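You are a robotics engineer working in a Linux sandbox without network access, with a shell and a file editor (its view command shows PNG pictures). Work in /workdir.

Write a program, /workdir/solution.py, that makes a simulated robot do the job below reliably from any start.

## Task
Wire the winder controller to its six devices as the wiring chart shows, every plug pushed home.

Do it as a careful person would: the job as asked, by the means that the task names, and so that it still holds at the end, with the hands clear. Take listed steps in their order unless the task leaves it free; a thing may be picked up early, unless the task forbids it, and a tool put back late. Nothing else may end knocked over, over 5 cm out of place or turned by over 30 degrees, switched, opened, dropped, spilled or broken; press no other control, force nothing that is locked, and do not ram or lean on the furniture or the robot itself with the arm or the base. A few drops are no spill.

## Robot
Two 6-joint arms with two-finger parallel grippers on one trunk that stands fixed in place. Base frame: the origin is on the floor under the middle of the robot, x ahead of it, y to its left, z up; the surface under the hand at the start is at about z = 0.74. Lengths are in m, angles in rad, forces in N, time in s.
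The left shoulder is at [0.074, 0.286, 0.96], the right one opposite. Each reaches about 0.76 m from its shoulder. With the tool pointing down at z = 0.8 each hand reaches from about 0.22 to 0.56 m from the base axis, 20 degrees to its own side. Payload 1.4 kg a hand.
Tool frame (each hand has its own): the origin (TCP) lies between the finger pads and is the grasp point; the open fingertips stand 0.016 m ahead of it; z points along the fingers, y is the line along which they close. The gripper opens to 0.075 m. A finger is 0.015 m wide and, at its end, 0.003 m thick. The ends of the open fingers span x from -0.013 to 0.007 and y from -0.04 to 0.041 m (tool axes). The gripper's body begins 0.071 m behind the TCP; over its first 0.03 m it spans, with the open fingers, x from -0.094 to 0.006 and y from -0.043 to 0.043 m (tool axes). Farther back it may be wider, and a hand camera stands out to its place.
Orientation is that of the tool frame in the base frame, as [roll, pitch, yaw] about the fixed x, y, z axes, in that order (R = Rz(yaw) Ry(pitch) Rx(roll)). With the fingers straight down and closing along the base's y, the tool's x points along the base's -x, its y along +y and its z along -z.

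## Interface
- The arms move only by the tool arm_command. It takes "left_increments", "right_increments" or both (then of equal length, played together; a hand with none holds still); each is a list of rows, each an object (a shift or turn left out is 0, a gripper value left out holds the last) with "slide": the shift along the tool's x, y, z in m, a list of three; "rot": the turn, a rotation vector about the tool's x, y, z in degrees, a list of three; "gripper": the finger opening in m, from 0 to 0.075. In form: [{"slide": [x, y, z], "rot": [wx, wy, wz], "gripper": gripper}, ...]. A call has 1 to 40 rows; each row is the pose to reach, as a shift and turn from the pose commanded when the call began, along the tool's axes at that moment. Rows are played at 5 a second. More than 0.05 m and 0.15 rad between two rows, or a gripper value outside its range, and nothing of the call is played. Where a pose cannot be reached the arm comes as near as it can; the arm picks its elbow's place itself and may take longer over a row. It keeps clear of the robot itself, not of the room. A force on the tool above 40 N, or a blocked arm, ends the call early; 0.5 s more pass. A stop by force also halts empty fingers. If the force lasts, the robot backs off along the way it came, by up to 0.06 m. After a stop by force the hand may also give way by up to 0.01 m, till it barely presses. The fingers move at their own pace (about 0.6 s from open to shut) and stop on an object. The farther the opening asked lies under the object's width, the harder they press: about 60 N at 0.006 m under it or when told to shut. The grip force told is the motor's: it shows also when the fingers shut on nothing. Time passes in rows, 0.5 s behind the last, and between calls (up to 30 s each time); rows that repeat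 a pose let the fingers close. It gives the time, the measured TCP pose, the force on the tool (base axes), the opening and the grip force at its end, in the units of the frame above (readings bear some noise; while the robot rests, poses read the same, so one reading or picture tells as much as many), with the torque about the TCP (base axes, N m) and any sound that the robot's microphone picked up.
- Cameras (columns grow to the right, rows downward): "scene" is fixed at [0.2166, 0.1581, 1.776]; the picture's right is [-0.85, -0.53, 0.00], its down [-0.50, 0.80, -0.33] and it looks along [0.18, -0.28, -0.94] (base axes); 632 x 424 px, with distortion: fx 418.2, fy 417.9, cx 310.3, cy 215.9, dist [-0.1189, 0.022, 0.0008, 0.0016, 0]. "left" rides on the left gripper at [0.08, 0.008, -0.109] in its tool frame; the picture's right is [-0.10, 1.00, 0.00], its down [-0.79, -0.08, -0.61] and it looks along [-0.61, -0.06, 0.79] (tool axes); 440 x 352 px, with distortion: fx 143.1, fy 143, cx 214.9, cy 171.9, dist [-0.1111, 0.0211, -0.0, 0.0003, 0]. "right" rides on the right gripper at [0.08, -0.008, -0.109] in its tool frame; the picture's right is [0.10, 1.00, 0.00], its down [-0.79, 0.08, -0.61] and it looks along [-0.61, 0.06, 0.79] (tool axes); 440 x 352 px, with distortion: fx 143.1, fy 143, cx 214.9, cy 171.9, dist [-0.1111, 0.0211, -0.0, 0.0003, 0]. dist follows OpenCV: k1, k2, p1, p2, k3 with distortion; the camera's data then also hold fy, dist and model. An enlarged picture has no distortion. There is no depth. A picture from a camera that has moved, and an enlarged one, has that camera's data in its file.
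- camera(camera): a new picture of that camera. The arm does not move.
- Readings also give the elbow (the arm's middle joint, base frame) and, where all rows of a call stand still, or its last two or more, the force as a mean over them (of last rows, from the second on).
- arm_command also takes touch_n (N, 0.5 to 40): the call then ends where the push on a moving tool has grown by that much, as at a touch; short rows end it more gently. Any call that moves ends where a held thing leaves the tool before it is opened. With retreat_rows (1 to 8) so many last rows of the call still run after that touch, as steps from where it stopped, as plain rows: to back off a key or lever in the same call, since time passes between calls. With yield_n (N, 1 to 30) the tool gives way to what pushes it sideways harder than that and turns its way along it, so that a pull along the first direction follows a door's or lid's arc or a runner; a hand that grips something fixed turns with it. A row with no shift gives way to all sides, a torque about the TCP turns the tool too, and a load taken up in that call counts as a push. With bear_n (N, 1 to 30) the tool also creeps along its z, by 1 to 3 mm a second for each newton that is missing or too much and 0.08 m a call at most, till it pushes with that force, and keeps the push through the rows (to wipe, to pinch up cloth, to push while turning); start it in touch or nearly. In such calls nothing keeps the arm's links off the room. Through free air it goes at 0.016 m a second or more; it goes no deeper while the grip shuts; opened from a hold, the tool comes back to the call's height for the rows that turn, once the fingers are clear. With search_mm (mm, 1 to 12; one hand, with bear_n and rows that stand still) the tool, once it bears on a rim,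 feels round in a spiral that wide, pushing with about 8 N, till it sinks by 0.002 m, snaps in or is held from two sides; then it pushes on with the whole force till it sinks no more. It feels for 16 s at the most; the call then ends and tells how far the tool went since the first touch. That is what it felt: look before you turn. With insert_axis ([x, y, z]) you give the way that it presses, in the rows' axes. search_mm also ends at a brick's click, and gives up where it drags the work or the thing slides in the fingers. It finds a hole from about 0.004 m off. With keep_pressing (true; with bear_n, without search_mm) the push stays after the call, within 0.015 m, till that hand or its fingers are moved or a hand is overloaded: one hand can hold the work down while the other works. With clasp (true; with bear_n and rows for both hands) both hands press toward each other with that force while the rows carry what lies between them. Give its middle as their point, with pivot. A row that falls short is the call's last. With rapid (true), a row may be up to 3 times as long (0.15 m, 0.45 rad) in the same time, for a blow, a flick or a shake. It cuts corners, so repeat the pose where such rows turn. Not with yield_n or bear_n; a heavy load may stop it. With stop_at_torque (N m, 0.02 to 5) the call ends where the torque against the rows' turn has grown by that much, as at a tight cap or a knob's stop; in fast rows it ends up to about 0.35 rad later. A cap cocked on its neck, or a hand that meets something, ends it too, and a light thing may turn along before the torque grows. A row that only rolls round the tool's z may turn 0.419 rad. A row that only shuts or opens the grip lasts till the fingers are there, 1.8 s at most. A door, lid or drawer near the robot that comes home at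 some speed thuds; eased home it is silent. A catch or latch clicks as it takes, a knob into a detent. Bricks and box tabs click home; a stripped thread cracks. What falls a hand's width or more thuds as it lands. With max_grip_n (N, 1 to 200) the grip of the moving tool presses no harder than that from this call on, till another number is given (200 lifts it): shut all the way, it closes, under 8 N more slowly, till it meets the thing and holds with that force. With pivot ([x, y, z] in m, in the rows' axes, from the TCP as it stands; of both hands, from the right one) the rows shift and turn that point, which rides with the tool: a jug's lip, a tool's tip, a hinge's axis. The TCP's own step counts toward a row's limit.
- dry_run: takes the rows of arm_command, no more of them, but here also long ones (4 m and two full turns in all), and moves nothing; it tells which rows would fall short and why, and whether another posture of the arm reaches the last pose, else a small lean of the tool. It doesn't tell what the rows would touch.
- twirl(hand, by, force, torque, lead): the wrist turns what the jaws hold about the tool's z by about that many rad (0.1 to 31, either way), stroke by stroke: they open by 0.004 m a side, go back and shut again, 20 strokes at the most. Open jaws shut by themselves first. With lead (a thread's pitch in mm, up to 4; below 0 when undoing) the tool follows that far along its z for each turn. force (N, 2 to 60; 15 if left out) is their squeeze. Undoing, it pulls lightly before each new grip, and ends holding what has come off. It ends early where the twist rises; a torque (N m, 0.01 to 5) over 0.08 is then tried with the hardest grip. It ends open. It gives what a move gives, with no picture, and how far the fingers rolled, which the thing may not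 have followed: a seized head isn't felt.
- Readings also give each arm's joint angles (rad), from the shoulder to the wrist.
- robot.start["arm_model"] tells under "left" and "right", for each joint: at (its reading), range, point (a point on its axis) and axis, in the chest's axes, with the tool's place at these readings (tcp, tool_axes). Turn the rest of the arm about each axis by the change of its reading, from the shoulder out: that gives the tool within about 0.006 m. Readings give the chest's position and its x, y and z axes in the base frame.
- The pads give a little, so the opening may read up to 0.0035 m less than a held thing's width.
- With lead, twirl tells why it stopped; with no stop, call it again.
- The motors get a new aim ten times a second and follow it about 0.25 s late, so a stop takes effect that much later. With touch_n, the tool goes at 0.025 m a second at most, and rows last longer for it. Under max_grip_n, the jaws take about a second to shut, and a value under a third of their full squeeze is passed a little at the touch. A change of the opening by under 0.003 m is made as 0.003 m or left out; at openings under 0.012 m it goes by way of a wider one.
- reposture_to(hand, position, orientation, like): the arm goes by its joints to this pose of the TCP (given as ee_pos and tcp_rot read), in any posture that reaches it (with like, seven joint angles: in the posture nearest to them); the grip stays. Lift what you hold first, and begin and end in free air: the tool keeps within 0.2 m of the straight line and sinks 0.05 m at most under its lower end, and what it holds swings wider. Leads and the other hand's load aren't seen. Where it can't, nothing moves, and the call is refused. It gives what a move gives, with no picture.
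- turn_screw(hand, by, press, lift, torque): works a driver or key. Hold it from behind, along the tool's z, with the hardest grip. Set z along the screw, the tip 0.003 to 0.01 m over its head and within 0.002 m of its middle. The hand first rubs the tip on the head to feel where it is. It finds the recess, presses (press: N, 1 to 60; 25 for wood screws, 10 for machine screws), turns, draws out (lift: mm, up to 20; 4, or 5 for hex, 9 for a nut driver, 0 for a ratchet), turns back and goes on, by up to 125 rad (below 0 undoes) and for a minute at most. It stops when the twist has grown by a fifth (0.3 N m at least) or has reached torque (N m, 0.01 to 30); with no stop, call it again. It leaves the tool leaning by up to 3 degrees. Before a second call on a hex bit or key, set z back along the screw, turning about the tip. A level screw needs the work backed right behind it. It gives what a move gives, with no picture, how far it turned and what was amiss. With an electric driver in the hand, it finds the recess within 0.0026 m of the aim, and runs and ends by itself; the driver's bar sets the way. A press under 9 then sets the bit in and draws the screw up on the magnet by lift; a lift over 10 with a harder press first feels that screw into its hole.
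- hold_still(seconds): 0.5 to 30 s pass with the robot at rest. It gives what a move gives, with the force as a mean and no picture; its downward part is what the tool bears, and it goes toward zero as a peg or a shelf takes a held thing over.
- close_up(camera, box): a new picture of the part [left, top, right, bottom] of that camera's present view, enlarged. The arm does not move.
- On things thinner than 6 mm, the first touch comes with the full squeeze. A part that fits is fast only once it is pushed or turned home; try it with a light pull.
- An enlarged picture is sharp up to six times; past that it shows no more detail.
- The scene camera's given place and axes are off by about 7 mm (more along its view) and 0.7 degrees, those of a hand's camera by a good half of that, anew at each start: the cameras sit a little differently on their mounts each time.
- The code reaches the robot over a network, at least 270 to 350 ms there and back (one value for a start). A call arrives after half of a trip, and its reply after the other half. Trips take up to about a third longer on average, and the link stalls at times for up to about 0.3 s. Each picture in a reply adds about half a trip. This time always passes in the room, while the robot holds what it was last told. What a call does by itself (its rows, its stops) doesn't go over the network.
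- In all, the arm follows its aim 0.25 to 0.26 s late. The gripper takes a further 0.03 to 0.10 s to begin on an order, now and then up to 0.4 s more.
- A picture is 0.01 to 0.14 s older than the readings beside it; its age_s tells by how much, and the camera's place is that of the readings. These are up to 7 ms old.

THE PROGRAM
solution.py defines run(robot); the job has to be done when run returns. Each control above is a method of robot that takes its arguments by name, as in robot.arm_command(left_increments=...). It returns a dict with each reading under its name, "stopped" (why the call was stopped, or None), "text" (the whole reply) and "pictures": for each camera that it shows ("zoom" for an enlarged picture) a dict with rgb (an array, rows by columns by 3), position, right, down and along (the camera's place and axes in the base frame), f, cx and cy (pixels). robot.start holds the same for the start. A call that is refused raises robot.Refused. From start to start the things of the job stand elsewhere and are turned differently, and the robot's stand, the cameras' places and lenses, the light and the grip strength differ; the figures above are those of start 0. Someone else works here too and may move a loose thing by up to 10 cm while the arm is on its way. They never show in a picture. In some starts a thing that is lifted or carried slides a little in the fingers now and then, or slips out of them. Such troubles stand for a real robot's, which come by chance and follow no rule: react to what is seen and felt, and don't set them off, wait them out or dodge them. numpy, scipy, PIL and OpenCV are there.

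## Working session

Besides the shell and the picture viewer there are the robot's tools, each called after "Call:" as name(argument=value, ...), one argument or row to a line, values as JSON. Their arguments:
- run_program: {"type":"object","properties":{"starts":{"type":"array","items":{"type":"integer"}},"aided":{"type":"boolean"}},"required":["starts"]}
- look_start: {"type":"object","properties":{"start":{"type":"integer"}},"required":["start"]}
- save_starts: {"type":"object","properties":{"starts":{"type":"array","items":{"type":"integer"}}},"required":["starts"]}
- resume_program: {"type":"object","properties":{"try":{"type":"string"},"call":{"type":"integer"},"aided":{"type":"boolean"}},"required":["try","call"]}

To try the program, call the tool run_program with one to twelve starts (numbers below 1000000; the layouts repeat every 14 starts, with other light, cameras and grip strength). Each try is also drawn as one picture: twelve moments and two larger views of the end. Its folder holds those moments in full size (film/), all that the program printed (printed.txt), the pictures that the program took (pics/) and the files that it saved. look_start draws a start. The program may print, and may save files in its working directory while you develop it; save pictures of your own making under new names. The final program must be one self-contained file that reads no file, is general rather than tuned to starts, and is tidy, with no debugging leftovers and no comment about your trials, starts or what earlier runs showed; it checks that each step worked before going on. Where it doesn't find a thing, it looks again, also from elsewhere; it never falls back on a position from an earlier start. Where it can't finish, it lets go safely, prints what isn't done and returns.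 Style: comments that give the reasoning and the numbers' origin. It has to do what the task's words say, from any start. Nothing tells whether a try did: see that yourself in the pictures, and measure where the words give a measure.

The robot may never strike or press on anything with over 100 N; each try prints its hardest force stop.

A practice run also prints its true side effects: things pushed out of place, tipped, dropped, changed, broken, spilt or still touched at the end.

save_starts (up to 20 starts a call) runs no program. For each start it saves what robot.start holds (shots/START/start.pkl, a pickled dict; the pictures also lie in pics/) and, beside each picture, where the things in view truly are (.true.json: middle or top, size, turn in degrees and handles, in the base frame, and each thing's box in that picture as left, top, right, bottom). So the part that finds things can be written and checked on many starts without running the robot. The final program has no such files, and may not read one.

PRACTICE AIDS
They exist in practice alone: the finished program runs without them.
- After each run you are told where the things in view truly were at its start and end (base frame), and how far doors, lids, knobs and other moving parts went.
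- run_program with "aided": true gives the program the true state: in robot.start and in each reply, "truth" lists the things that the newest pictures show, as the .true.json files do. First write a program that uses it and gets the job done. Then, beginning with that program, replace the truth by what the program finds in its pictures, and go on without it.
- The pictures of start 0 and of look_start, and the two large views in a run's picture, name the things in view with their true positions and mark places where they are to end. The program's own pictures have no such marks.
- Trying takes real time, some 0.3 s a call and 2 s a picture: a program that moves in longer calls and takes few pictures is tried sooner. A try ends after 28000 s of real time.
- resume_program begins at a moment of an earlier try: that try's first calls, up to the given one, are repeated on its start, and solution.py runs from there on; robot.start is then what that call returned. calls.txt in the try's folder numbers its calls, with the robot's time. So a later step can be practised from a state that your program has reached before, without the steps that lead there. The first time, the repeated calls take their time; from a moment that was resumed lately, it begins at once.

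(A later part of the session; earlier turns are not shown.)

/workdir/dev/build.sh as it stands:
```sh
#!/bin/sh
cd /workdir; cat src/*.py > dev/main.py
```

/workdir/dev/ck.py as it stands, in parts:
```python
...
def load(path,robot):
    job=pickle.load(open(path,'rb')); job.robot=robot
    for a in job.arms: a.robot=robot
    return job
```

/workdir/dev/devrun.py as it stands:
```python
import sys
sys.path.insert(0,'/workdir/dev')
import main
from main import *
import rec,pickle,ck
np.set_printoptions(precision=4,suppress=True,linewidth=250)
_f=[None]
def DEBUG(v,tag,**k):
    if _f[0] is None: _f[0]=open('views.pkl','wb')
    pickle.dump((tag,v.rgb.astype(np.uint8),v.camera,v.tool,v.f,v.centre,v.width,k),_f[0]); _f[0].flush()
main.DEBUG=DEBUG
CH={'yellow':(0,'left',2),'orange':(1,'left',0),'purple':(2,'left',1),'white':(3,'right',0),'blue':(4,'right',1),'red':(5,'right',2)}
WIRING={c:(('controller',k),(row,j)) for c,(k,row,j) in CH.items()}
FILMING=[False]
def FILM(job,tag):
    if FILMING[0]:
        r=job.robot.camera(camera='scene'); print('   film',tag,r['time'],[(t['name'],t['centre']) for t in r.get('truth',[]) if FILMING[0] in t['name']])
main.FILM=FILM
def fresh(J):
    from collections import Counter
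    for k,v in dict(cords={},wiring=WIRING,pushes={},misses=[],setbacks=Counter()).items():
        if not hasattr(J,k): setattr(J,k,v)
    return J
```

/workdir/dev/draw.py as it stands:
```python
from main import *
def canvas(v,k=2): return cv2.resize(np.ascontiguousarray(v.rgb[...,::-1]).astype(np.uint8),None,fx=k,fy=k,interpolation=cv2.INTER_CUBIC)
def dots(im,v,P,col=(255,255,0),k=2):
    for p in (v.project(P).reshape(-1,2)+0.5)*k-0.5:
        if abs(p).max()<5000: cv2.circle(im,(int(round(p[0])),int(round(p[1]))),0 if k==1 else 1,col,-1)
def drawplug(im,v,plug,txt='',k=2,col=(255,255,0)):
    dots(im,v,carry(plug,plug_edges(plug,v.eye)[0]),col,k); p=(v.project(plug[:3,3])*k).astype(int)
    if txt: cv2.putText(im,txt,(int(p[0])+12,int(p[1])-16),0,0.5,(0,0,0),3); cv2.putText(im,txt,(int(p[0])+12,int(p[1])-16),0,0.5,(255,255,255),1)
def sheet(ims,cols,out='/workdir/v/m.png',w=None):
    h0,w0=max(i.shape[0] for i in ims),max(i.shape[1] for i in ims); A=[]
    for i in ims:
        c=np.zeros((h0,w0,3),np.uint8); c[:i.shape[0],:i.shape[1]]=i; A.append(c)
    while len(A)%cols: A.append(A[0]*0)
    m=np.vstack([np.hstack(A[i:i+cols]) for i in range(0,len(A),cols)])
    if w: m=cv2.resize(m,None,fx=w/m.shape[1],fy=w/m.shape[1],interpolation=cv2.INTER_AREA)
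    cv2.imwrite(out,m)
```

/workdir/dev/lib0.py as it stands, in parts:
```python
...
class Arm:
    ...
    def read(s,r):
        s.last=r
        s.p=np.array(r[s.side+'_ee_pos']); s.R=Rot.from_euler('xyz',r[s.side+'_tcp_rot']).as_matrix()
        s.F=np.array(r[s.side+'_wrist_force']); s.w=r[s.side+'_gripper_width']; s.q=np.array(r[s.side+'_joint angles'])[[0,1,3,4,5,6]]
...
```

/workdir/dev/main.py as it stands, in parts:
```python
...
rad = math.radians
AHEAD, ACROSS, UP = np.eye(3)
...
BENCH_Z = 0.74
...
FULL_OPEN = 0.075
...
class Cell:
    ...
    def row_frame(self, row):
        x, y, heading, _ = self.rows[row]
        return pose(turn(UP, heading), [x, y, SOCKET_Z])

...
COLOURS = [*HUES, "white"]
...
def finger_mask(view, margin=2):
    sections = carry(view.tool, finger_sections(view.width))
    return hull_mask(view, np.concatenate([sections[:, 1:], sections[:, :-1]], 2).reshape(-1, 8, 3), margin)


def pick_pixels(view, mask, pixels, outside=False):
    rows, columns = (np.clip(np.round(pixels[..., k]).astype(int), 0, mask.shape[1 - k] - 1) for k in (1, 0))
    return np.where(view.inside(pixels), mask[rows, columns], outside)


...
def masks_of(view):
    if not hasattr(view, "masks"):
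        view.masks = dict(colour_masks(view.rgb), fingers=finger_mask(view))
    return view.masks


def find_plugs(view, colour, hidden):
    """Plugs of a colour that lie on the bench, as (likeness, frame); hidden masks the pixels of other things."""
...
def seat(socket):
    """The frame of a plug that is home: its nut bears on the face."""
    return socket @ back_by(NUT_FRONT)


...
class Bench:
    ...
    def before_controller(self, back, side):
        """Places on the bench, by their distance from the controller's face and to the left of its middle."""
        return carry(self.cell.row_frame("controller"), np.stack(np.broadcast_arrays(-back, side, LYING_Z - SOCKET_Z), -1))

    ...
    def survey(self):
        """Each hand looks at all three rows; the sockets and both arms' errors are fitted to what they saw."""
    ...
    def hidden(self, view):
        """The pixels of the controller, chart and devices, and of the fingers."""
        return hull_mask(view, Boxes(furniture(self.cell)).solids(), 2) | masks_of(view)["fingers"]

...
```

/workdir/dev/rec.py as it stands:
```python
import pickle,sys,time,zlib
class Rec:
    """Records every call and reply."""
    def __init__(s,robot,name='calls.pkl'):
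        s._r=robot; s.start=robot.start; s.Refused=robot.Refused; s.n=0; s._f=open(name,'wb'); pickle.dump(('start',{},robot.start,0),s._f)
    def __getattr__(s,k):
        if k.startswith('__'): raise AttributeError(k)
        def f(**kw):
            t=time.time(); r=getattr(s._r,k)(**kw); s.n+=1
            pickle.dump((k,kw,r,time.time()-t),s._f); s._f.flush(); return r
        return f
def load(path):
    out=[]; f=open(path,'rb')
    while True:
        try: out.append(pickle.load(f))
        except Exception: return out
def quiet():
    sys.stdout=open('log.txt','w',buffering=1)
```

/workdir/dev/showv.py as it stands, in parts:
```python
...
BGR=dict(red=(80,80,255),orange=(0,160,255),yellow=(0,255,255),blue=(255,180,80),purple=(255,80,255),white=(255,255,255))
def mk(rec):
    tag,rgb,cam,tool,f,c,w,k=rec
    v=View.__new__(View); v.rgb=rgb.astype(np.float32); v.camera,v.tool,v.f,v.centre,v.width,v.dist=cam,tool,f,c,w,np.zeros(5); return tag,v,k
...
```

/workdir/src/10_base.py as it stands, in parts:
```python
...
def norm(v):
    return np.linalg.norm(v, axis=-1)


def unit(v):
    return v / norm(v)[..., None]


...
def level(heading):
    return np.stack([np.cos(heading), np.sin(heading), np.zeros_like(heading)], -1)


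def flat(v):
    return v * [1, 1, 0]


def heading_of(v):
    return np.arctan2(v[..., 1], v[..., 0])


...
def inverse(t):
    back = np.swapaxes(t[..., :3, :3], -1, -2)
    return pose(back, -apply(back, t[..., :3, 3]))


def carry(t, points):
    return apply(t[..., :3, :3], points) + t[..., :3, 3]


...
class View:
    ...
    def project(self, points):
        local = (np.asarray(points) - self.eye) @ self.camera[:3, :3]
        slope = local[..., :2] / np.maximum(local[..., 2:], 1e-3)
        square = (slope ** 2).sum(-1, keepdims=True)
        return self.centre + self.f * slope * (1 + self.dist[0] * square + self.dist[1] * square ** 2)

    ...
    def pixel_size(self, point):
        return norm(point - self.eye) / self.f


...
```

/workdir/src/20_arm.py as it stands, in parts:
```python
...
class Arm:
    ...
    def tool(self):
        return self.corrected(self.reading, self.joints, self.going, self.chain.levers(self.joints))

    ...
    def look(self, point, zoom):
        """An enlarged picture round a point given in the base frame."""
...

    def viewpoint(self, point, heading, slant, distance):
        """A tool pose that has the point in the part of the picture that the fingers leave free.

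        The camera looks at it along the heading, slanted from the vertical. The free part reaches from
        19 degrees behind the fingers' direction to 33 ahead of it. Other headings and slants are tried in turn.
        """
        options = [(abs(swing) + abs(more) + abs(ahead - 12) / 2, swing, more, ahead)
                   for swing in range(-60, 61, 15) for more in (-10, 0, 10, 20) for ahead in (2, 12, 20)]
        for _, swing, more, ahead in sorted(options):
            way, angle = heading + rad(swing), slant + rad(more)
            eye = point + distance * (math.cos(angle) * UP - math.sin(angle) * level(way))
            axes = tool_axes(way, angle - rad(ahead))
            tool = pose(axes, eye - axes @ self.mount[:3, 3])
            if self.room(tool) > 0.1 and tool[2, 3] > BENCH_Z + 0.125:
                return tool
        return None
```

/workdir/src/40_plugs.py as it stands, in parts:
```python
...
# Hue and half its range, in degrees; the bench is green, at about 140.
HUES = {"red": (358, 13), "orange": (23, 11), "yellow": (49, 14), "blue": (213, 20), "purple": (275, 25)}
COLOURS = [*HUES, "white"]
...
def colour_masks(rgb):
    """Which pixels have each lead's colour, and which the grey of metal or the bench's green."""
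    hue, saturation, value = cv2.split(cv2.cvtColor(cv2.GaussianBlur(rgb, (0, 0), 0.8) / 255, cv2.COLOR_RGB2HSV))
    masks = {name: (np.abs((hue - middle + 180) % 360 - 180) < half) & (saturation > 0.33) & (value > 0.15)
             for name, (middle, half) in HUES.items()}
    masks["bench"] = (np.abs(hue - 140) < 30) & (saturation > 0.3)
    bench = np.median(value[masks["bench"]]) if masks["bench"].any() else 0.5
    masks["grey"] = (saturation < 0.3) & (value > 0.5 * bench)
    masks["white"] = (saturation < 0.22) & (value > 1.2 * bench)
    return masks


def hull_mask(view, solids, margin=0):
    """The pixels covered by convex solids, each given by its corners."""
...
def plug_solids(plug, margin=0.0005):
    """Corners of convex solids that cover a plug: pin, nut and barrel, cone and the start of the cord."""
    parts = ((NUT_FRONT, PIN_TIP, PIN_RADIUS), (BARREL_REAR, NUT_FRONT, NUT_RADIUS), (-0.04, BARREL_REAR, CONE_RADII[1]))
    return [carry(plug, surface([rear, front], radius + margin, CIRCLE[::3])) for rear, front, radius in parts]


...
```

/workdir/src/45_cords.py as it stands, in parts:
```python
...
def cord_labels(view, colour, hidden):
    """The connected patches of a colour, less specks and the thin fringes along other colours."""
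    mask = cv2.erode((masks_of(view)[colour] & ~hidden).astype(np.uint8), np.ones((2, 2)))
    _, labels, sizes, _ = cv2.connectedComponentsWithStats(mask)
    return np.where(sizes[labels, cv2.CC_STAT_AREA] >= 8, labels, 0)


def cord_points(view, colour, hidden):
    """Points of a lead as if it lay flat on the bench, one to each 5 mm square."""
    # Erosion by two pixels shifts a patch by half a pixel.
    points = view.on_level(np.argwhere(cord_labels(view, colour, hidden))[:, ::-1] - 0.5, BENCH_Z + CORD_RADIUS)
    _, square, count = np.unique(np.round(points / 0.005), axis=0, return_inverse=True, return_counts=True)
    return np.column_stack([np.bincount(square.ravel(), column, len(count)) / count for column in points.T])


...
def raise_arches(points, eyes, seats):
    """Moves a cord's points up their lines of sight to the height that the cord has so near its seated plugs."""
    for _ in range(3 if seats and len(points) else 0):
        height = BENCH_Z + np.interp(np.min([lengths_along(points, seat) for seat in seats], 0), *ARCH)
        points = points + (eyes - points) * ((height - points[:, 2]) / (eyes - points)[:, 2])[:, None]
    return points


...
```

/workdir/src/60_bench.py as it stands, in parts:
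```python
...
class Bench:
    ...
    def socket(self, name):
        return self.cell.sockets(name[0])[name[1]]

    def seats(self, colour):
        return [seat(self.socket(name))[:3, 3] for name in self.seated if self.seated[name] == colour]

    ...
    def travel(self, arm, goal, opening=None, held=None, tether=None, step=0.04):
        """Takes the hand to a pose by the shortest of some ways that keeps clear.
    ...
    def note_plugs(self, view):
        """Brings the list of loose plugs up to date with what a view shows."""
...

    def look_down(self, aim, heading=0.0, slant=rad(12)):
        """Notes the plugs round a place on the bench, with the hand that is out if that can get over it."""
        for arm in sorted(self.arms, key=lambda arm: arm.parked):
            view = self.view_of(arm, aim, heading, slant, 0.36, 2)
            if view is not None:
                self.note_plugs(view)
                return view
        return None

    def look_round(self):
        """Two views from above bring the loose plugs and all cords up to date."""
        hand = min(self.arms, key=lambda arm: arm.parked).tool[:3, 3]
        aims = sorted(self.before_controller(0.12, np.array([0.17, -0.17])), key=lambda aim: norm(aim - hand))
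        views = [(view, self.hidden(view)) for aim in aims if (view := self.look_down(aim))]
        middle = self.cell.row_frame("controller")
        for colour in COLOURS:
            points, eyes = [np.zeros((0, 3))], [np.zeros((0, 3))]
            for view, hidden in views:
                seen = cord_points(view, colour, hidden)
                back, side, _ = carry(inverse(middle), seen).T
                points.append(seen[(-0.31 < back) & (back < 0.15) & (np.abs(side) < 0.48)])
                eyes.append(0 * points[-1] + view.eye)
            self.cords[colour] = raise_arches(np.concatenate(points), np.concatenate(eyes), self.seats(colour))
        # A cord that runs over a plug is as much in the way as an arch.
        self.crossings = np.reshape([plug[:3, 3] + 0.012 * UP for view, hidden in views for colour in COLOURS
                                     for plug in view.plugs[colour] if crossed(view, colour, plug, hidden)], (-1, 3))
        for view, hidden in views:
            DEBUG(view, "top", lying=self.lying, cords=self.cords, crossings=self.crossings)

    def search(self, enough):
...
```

View /workdir/v/m.png

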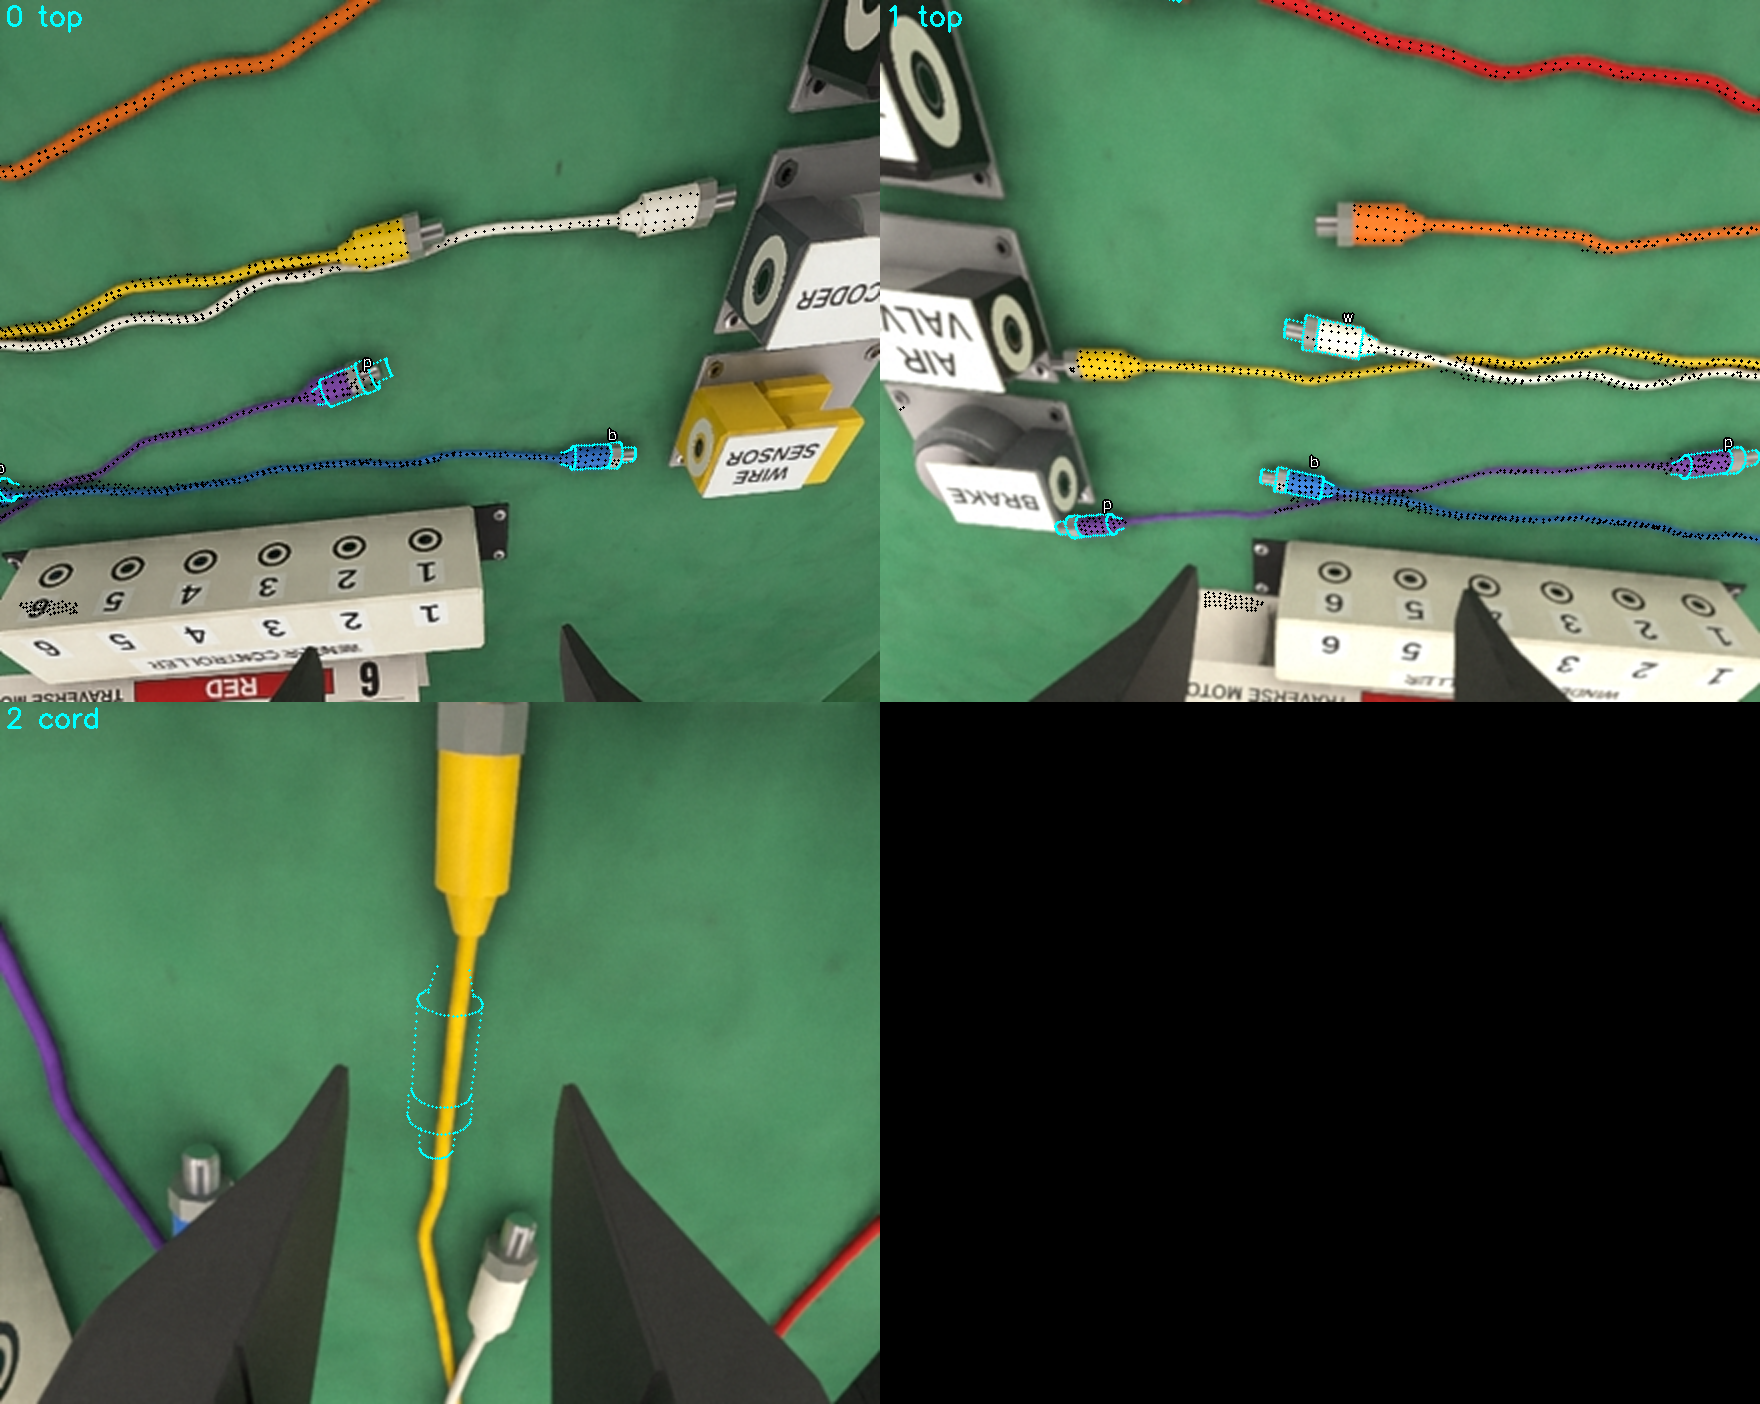

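```bash
cd /workdir && python3 - <<'E'
p='src/10_base.py'; s=open(p).read()
s=s.replace('''        return norm(point - self.eye) / self.f
''','''        """Off the camera's axis things are drawn larger, by the cosine one way and by its square the other."""
        sight = point - self.eye
        return norm(sight) * np.abs(unit(sight) @ self.camera[:3, 2]) ** 1.5 / self.f
''')
open(p,'w').write(s)
E
sh dev/build.sh; cd dev; cat > t31.py <<'E'
from devrun import *
import showv,draw
C=rec.load('/workdir/runs/016_start0/calls.pkl'); t0=None
for k,kw,r,dt in C[1:]:
    t=r.get('time'); print(k,len(next(iter(kw.values()))) if k=='arm_command' else '',t,round(dt,1))
V=rec.load('/workdir/runs/016_start0/views.pkl'); J=fresh(ck.load('/workdir/runs/015_start0/survey.ck',None))
ims=[]
for r in V[:2]:
    tag,v,k=showv.mk(r); hid=J.hidden(v); im=np.zeros(v.rgb.shape,np.uint8)
    for c in COLOURS:
        im[masks_of(v)[c]&~hid]=showv.BGR[c]
        print(c,[(round(s,2),p[:2,3].round(3)) for s,p in find_plugs(v,c,hid)])
    im[hid]=40
    ims.append(cv2.resize(im,None,fx=2,fy=2,interpolation=0))
    print(v.f,v.centre,v.eye,np.degrees(np.arccos(-v.tool[2,2])))
draw.sheet(ims,2)
print(J.left.chain.limits,J.right.chain.limits)
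E
python3 t31.py
```

```text
arm_command 8 67.9 6.0
close_up  None 2.0
arm_command 13 72.4 12.0
arm_command 9 75.0 9.9
close_up  None 1.8
arm_command 17 81.2 18.4
close_up  None 2.7
arm_command 5 83.7 7.3
arm_command 1 84.9 4.4
arm_command 2 86.2 3.9
arm_command 1 87.5 6.3
arm_command 3 88.9 15.7
arm_command 22 94.2 38.3
camera  None 3.2
red []
orange []
yellow [(np.float64(1.0), array([0.403, 0.047]))]
blue [(np.float64(1.0), array([0.538, 0.176]))]
purple [(np.float64(1.0), array([0.469, 0.   ]))]
white [(np.float64(1.0), array([0.403, 0.194]))]
243.8 [221.3 343.1] [0.3128 0.0696 1.0826] 20.290020140352635
red []
orange [(np.float64(1.0), array([ 0.363, -0.255]))]
yellow [(np.float64(1.0), array([ 0.446, -0.414]))]
blue [(np.float64(1.0), array([ 0.516, -0.287]))]
purple [(np.float64(1.0), array([0.468, 0.005])), (np.float64(0.87), array([ 0.57 , -0.449]))]
white [(np.float64(1.0), array([ 0.417, -0.27 ])), (np.float64(0.53), array([ 0.646, -0.323]))]
244.4 [227.6 318.3] [ 0.3197 -0.2699  1.0765] 10.37590156960422
[[-2.5831  3.0194]
 [-1.5359  2.0595]
 [ 0.0349  3.0543]
 [-1.5359  1.5359]
 [ 0.0349  3.1067]
 [-2.0595  2.0595]] [[-2.5831  3.0194]
 [-1.5359  2.0595]
 [ 0.0349  3.0543]
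 [-1.5359  1.5359]
 [ 0.0349  3.1067]
 [-2.0595  2.0595]]
```

View /workdir/v/m.png

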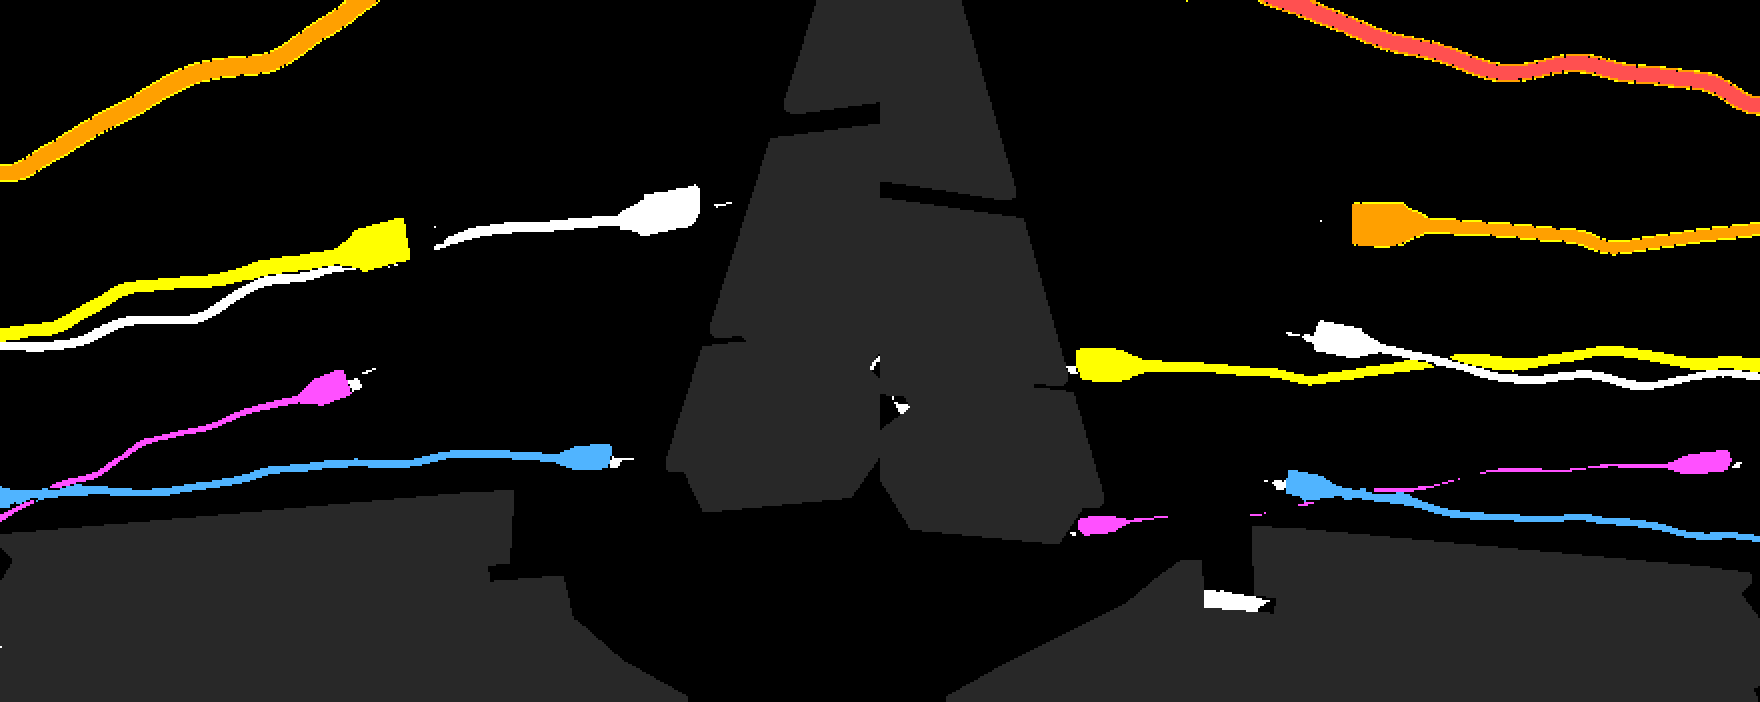

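```bash
cd /workdir/dev; cat > t32.py <<'E'
from devrun import *
import draw
J=fresh(ck.load('/workdir/runs/015_start0/survey.ck',None))
B,S=np.meshgrid(np.arange(-0.12,0.34,0.004),np.arange(0.42,-0.42,-0.004),indexing='ij')
ims=[]
def cover(arm,side,back,slant,dist,tiles):
    aim=J.before_controller(back,side); tool=arm.viewpoint(aim,0.0,rad(slant),dist)
    if tool is None: print('none'); return 9+0*B
    print(arm.side,side,'tcp',tool[:3,3],'tilt %.0f head %.0f'%(np.degrees(np.arccos(-tool[2,2])),np.degrees(heading_of(-tool[:3,0]))))
    v=arm.lens; v.camera=tool@arm.camera_in_tool; v.tool=tool; v.width=0.075
    P=J.before_controller(B,S); px=v.project(P); fm=finger_mask(v); res=9+0*B
    loc=carry(inverse(v.camera),P); ok=(loc[...,2]>0.05)&~pick_pixels(v,fm,px,True)
    for b,s,z in tiles:
        size=np.array([440.,352]); half=size/z/2; m=np.clip(v.project(J.before_controller(b,s*np.sign(side))),half,size-half)
        ins=(np.abs(px-m)<half).all(-1)&ok
        res=np.where(ins,np.minimum(res,v.pixel_size(P)*1000/z/0.87),res)
    return res
for fx,ym in ((0.47,-0.05),(0.57,-0.11)):
    J.cell.rows['controller'][:2]=fx,ym
    for arm in J.arms:
        r=np.minimum(*[cover(arm,s*0.17,0.17,12,0.36,[(0.05,0.18,2.6),(0.2,0.2,1.9)]) for s in (1,-1)])
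        im=cv2.applyColorMap(np.clip(r/2.5*255,0,255).astype(np.uint8),cv2.COLORMAP_JET); im[r>8]=0
        im[(np.abs(B)<0.002)|(np.abs(B-0.3)<0.002)|(np.abs(np.abs(S)-0.34)<0.002)]=255
        ims.append(cv2.resize(im,None,fx=3,fy=3,interpolation=0))
draw.sheet(ims,2)
E
python3 t32.py
```

```text
left 0.17 tcp [0.3067 0.1134 0.9907] tilt 0 head -0
left -0.17 tcp [ 0.2458 -0.1772  0.9986] tilt 30 head -45
right 0.17 tcp [0.2245 0.1087 0.9774] tilt 20 head 15
right -0.17 tcp [ 0.304  -0.2109  0.9901] tilt 0 head -0
left 0.17 tcp [0.3646 0.0534 0.9879] tilt 10 head -0
none
right 0.17 tcp [0.3238 0.069  0.9774] tilt 20 head -0
right -0.17 tcp [ 0.4219 -0.2709  1.0057] tilt 10 head -0
```

View /workdir/v/m.png

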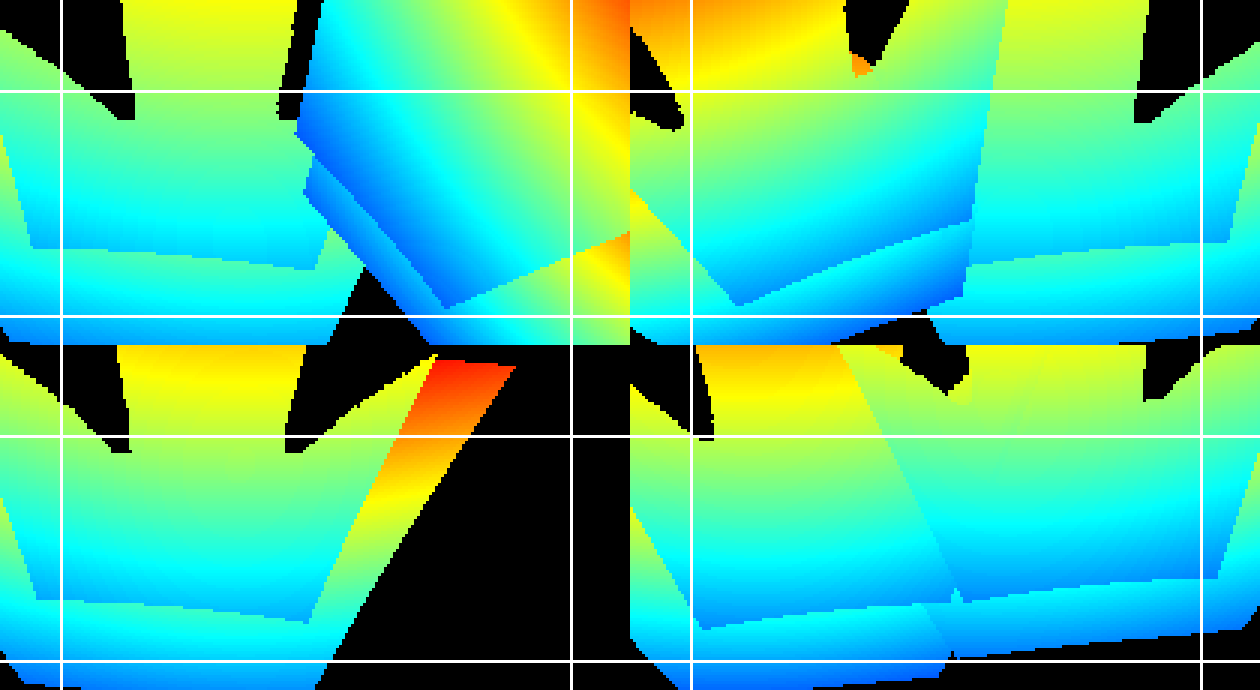

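```bash
cd /workdir && python3 - <<'E'
p='src/40_plugs.py'; s=open(p).read()
s=s.replace('"purple": (275, 25)}','"purple": (272, 33)}')
s=s.replace("& (saturation > 0.33) & (value > 0.15)","& (saturation > 0.3) & (value > 0.15)")
open(p,'w').write(s)
p='src/45_cords.py'; s=open(p).read()
s=s.replace('''    """The connected patches of a colour, less specks and the thin fringes along other colours."""
    mask = cv2.erode((masks_of(view)[colour] & ~hidden).astype(np.uint8), np.ones((2, 2)))
    _, labels, sizes, _ = cv2.connectedComponentsWithStats(mask)
    return np.where(sizes[labels, cv2.CC_STAT_AREA] >= 8, labels, 0)
''','''    """The connected patches of a colour, less specks and glints."""
    mask = (masks_of(view)[colour] & ~hidden).astype(np.uint8)
    if colour in ("orange", "yellow"):             # red and orange blur into the green through these hues
        mask = cv2.morphologyEx(mask, cv2.MORPH_OPEN, np.ones((3, 3)))
    _, labels, sizes, _ = cv2.connectedComponentsWithStats(mask)
    return np.where(sizes[labels, cv2.CC_STAT_AREA] >= 20, labels, 0)
''')
s=s.replace('''    # Erosion by two pixels shifts a patch by half a pixel.
''','').replace("[:, ::-1] - 0.5, BENCH_Z","[:, ::-1], BENCH_Z")
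open(p,'w').write(s)
p='src/60_bench.py'; s=open(p).read()
i=s.index('    def look_down'); j=s.index('        # A cord that runs over a plug')
s=s[:i]+'''    def look_down(self, aim, heading=0.0, slant=rad(12)):
        """Notes the plugs round a place on the bench, with the hand that is out if that can get near enough."""
        for arm, nearer in itertools.product(sorted(self.arms, key=lambda arm: arm.parked), (0.0, 0.07, 0.14)):
            tool = arm.viewpoint(aim + nearer * unit(flat(arm.chain.point[0] - aim)), heading, slant, 0.36, 20)
            if tool is not None:
                self.travel(arm, tool, FULL_OPEN)
                # The picture's far part is the wider, so it is centred beyond the aim.
                view = arm.look(aim + 0.04 * level(heading), 2.1 + 3 * nearer)
                self.note_plugs(view)
                return view
        return None

    def look_round(self):
        """Two views from above bring the loose plugs and all cords up to date."""
        hand = min(self.arms, key=lambda arm: arm.parked).tool[:3, 3]
        aims = sorted(self.before_controller(0.17, np.array([0.17, -0.17])), key=lambda aim: norm(aim - hand))
        views = [(view, self.hidden(view)) for aim in aims if (view := self.look_down(aim))]
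        plugs = [*itertools.chain(*self.lying.values()), *(seat(self.socket(name)) for name in self.seated)]
        for colour in COLOURS:
            points, eyes = [np.zeros((0, 3))], [np.zeros((0, 3))]
            for view, hidden in views:
                # Nuts and pins glint as white as the white cord.
                metal = colour == "white" and hull_mask(view, [part for plug in plugs for part in plug_solids(plug, 0.002)[:2]])
                seen = cord_points(view, colour, hidden | metal)
                back, side, _ = carry(inverse(self.cell.row_frame("controller")), seen).T
                points.append(seen[(-0.31 < back) & (back < 0.07) & (np.abs(side) < 0.42)])
                eyes.append(0 * points[-1] + view.eye)
            self.cords[colour] = raise_arches(np.concatenate(points), np.concatenate(eyes), self.seats(colour))
'''+s[j:]
open(p,'w').write(s)
p='src/20_arm.py'; s=open(p).read()
s=s.replace("def viewpoint(self, point, heading, slant, distance):","def viewpoint(self, point, heading, slant, distance, most=60):")
s=s.replace('''        options = [(abs(swing) + abs(more) + abs(ahead - 12) / 2, swing, more, ahead)
                   for swing in range(-60, 61, 15) for more in (-10, 0, 10, 20) for ahead in (2, 12, 20)]''','''        options = [(abs(swing) + abs(more) + abs(ahead - 12) / 2, swing, more, ahead)
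                   for swing in range(-60, 61, 15) for more in (-10, 0, 10, 20) for ahead in (2, 12, 20) if abs(swing) <= most]''')
open(p,'w').write(s)
E
sed -i "s/print('   film',tag,r\['time'\],/print('   film',tag,/" dev/devrun.py; sh dev/build.sh; cd dev; cat > t32.py <<'E'
from devrun import *
import draw
J=fresh(ck.load('/workdir/runs/015_start0/survey.ck',None))
B,S=np.meshgrid(np.arange(-0.12,0.34,0.004),np.arange(0.42,-0.42,-0.004),indexing='ij')
ims=[]
def cover(arm,side):
    aim=J.before_controller(0.17,side)
    for nearer in (0,0.07,0.14):
        tool=arm.viewpoint(aim+nearer*unit(flat(arm.chain.point[0]-aim)),0.0,rad(12),0.36,30)
        if tool is not None: break
    if tool is None: print('none'); return 9+0*B
    print(arm.side,side,nearer,'tcp',tool[:3,3],'tilt %.0f head %.0f'%(np.degrees(np.arccos(-tool[2,2])),np.degrees(heading_of(-tool[:3,0]))))
    v=arm.lens; v.camera=tool@arm.camera_in_tool; v.tool=tool; v.width=0.075
    P=J.before_controller(B,S); px=v.project(P); fm=finger_mask(v); res=9+0*B
    loc=carry(inverse(v.camera),P); ok=(loc[...,2]>0.05)&~pick_pixels(v,fm,px,True)
    z=2.1+3*nearer
    size=np.array([440.,352]); half=size/z/2; m=np.clip(v.project(aim+0.04*AHEAD),half,size-half)
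    ins=(np.abs(px-m)<half).all(-1)&ok
    return np.where(ins,np.minimum(res,v.pixel_size(P)*1000/z/0.87),res)
for fx,ym in ((0.47,-0.05),(0.47,-0.11),(0.57,-0.11)):
    J.cell.rows['controller'][:2]=fx,ym
    for arm in J.arms:
        r=np.minimum(*[cover(arm,s*0.17) for s in (1,-1)])
        im=cv2.applyColorMap(np.clip(r/2.5*255,0,255).astype(np.uint8),cv2.COLORMAP_JET); im[r>8]=0
        im[(np.abs(B)<0.002)|(np.abs(B-0.3)<0.002)|(np.abs(np.abs(S)-0.34)<0.002)]=255
        ims.append(cv2.resize(im,None,fx=2,fy=2,interpolation=0))
draw.sheet(ims,2)
E
python3 t32.py
```

```text
left 0.17 0 tcp [0.3067 0.1134 0.9907] tilt 0 head -0
left -0.17 0.07 tcp [ 0.192  -0.1426  0.9778] tilt 20 head -15
right 0.17 0 tcp [0.2245 0.1087 0.9774] tilt 20 head 15
right -0.17 0 tcp [ 0.304  -0.2109  0.9901] tilt 0 head -0
left 0.17 0 tcp [0.3246 0.0534 1.0062] tilt 10 head -0
left -0.17 0.07 tcp [ 0.2103 -0.1876  0.9986] tilt 30 head -30
right 0.17 0 tcp [0.2798 0.069  1.0059] tilt 20 head -0
right -0.17 0 tcp [ 0.304  -0.2709  0.9901] tilt 0 head -0
left 0.17 0 tcp [0.3646 0.0534 0.9879] tilt 10 head -0
left -0.17 0.14 tcp [ 0.2615 -0.1483  0.9986] tilt 30 head -15
right 0.17 0 tcp [0.3238 0.069  0.9774] tilt 20 head -0
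right -0.17 0 tcp [ 0.4219 -0.2709  1.0057] tilt 10 head -0
```

View /workdir/v/m.png

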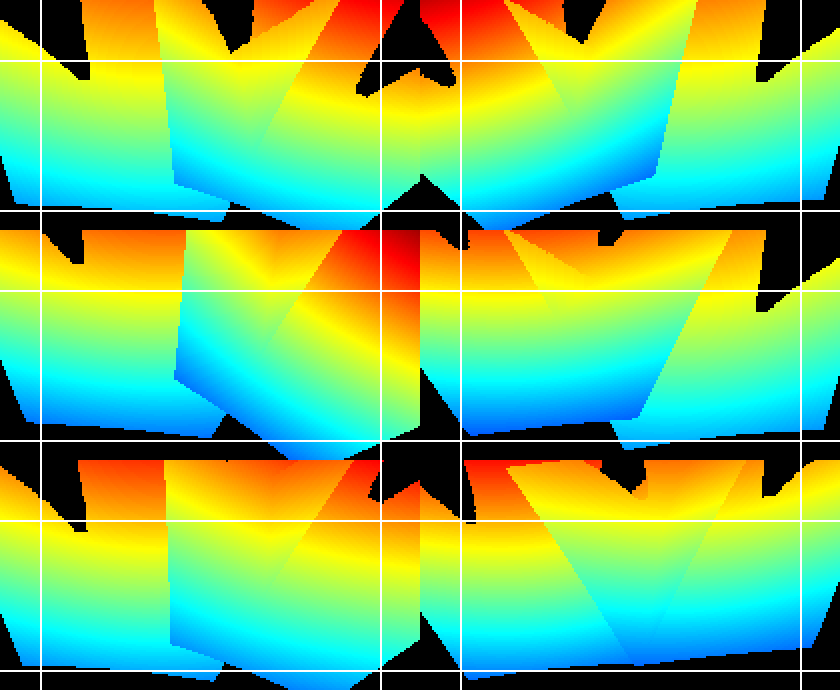

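```bash
cd /workdir && sed -i 's/heading, slant, 0.36, 20)/heading, slant, 0.36, 30)/; s/aim + 0.04 \* level(heading)/aim + 0.02 * level(heading)/' src/60_bench.py && sh dev/build.sh
```

```text
(no output)
```

Call:
resume_program(
  try="015_start0",
  call=32,
  aided=true,
)

```text
start 0: the program ran to its end; ended at 330 s after 133 calls; force stops 0; side effects: none; picture: runs/017_start0/film.png
truly, at the start (base frame, m): orange lead middle [0.342, -0.021, 0.743]; orange plug middle [0.319, 0.212, 0.748], turned 5.0 degrees; orange plug middle [0.364, -0.254, 0.748], turned -174.0 degrees; purple lead middle [0.52, -0.221, 0.743]; purple plug middle [0.467, 0.007, 0.748], turned 13.0 degrees; purple plug middle [0.573, -0.448, 0.748], turned -167.0 degrees; yellow lead middle [0.425, -0.181, 0.743]; yellow plug middle [0.401, 0.052, 0.748], turned 6.0 degrees; yellow plug middle [0.448, -0.413, 0.748], turned -175.0 degrees; red lead middle [0.302, -0.123, 0.743]; red plug middle [0.311, 0.111, 0.748], turned -2.0 degrees; red plug middle [0.292, -0.357, 0.748], turned 178.0 degrees; blue lead middle [0.527, -0.051, 0.743]; blue plug middle [0.537, 0.183, 0.748], turned -3.0 degrees; blue plug middle [0.516, -0.284, 0.749], turned 175.0 degrees; white lead middle [0.416, -0.035, 0.744]
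truly, at the end (base frame, m): orange lead middle [0.342, -0.021, 0.743]; orange plug middle [0.319, 0.212, 0.748], turned 5.0 degrees; orange plug middle [0.364, -0.254, 0.748], turned -174.0 degrees; purple lead middle [0.52, -0.221, 0.743]; purple plug middle [0.467, 0.007, 0.748], turned 13.0 degrees; purple plug middle [0.573, -0.448, 0.748], turned -167.0 degrees; yellow lead middle [0.425, -0.181, 0.743]; yellow plug middle [0.401, 0.052, 0.748], turned 6.0 degrees; yellow plug middle [0.448, -0.413, 0.748], turned -175.0 degrees; red lead middle [0.318, -0.092, 0.743]; red plug middle [0.262, 0.134, 0.748], turned 15.0 degrees; red plug middle [0.335, -0.322, 0.748], turned 177.0 degrees; blue lead middle [0.527, -0.051, 0.743]; blue plug middle [0.537, 0.183, 0.748], turned -3.0 degrees; blue plug middle [0.516, -0.284, 0.749], turned 175.0 degrees; white lead middle [0.414, -0.234, 0.754]
```

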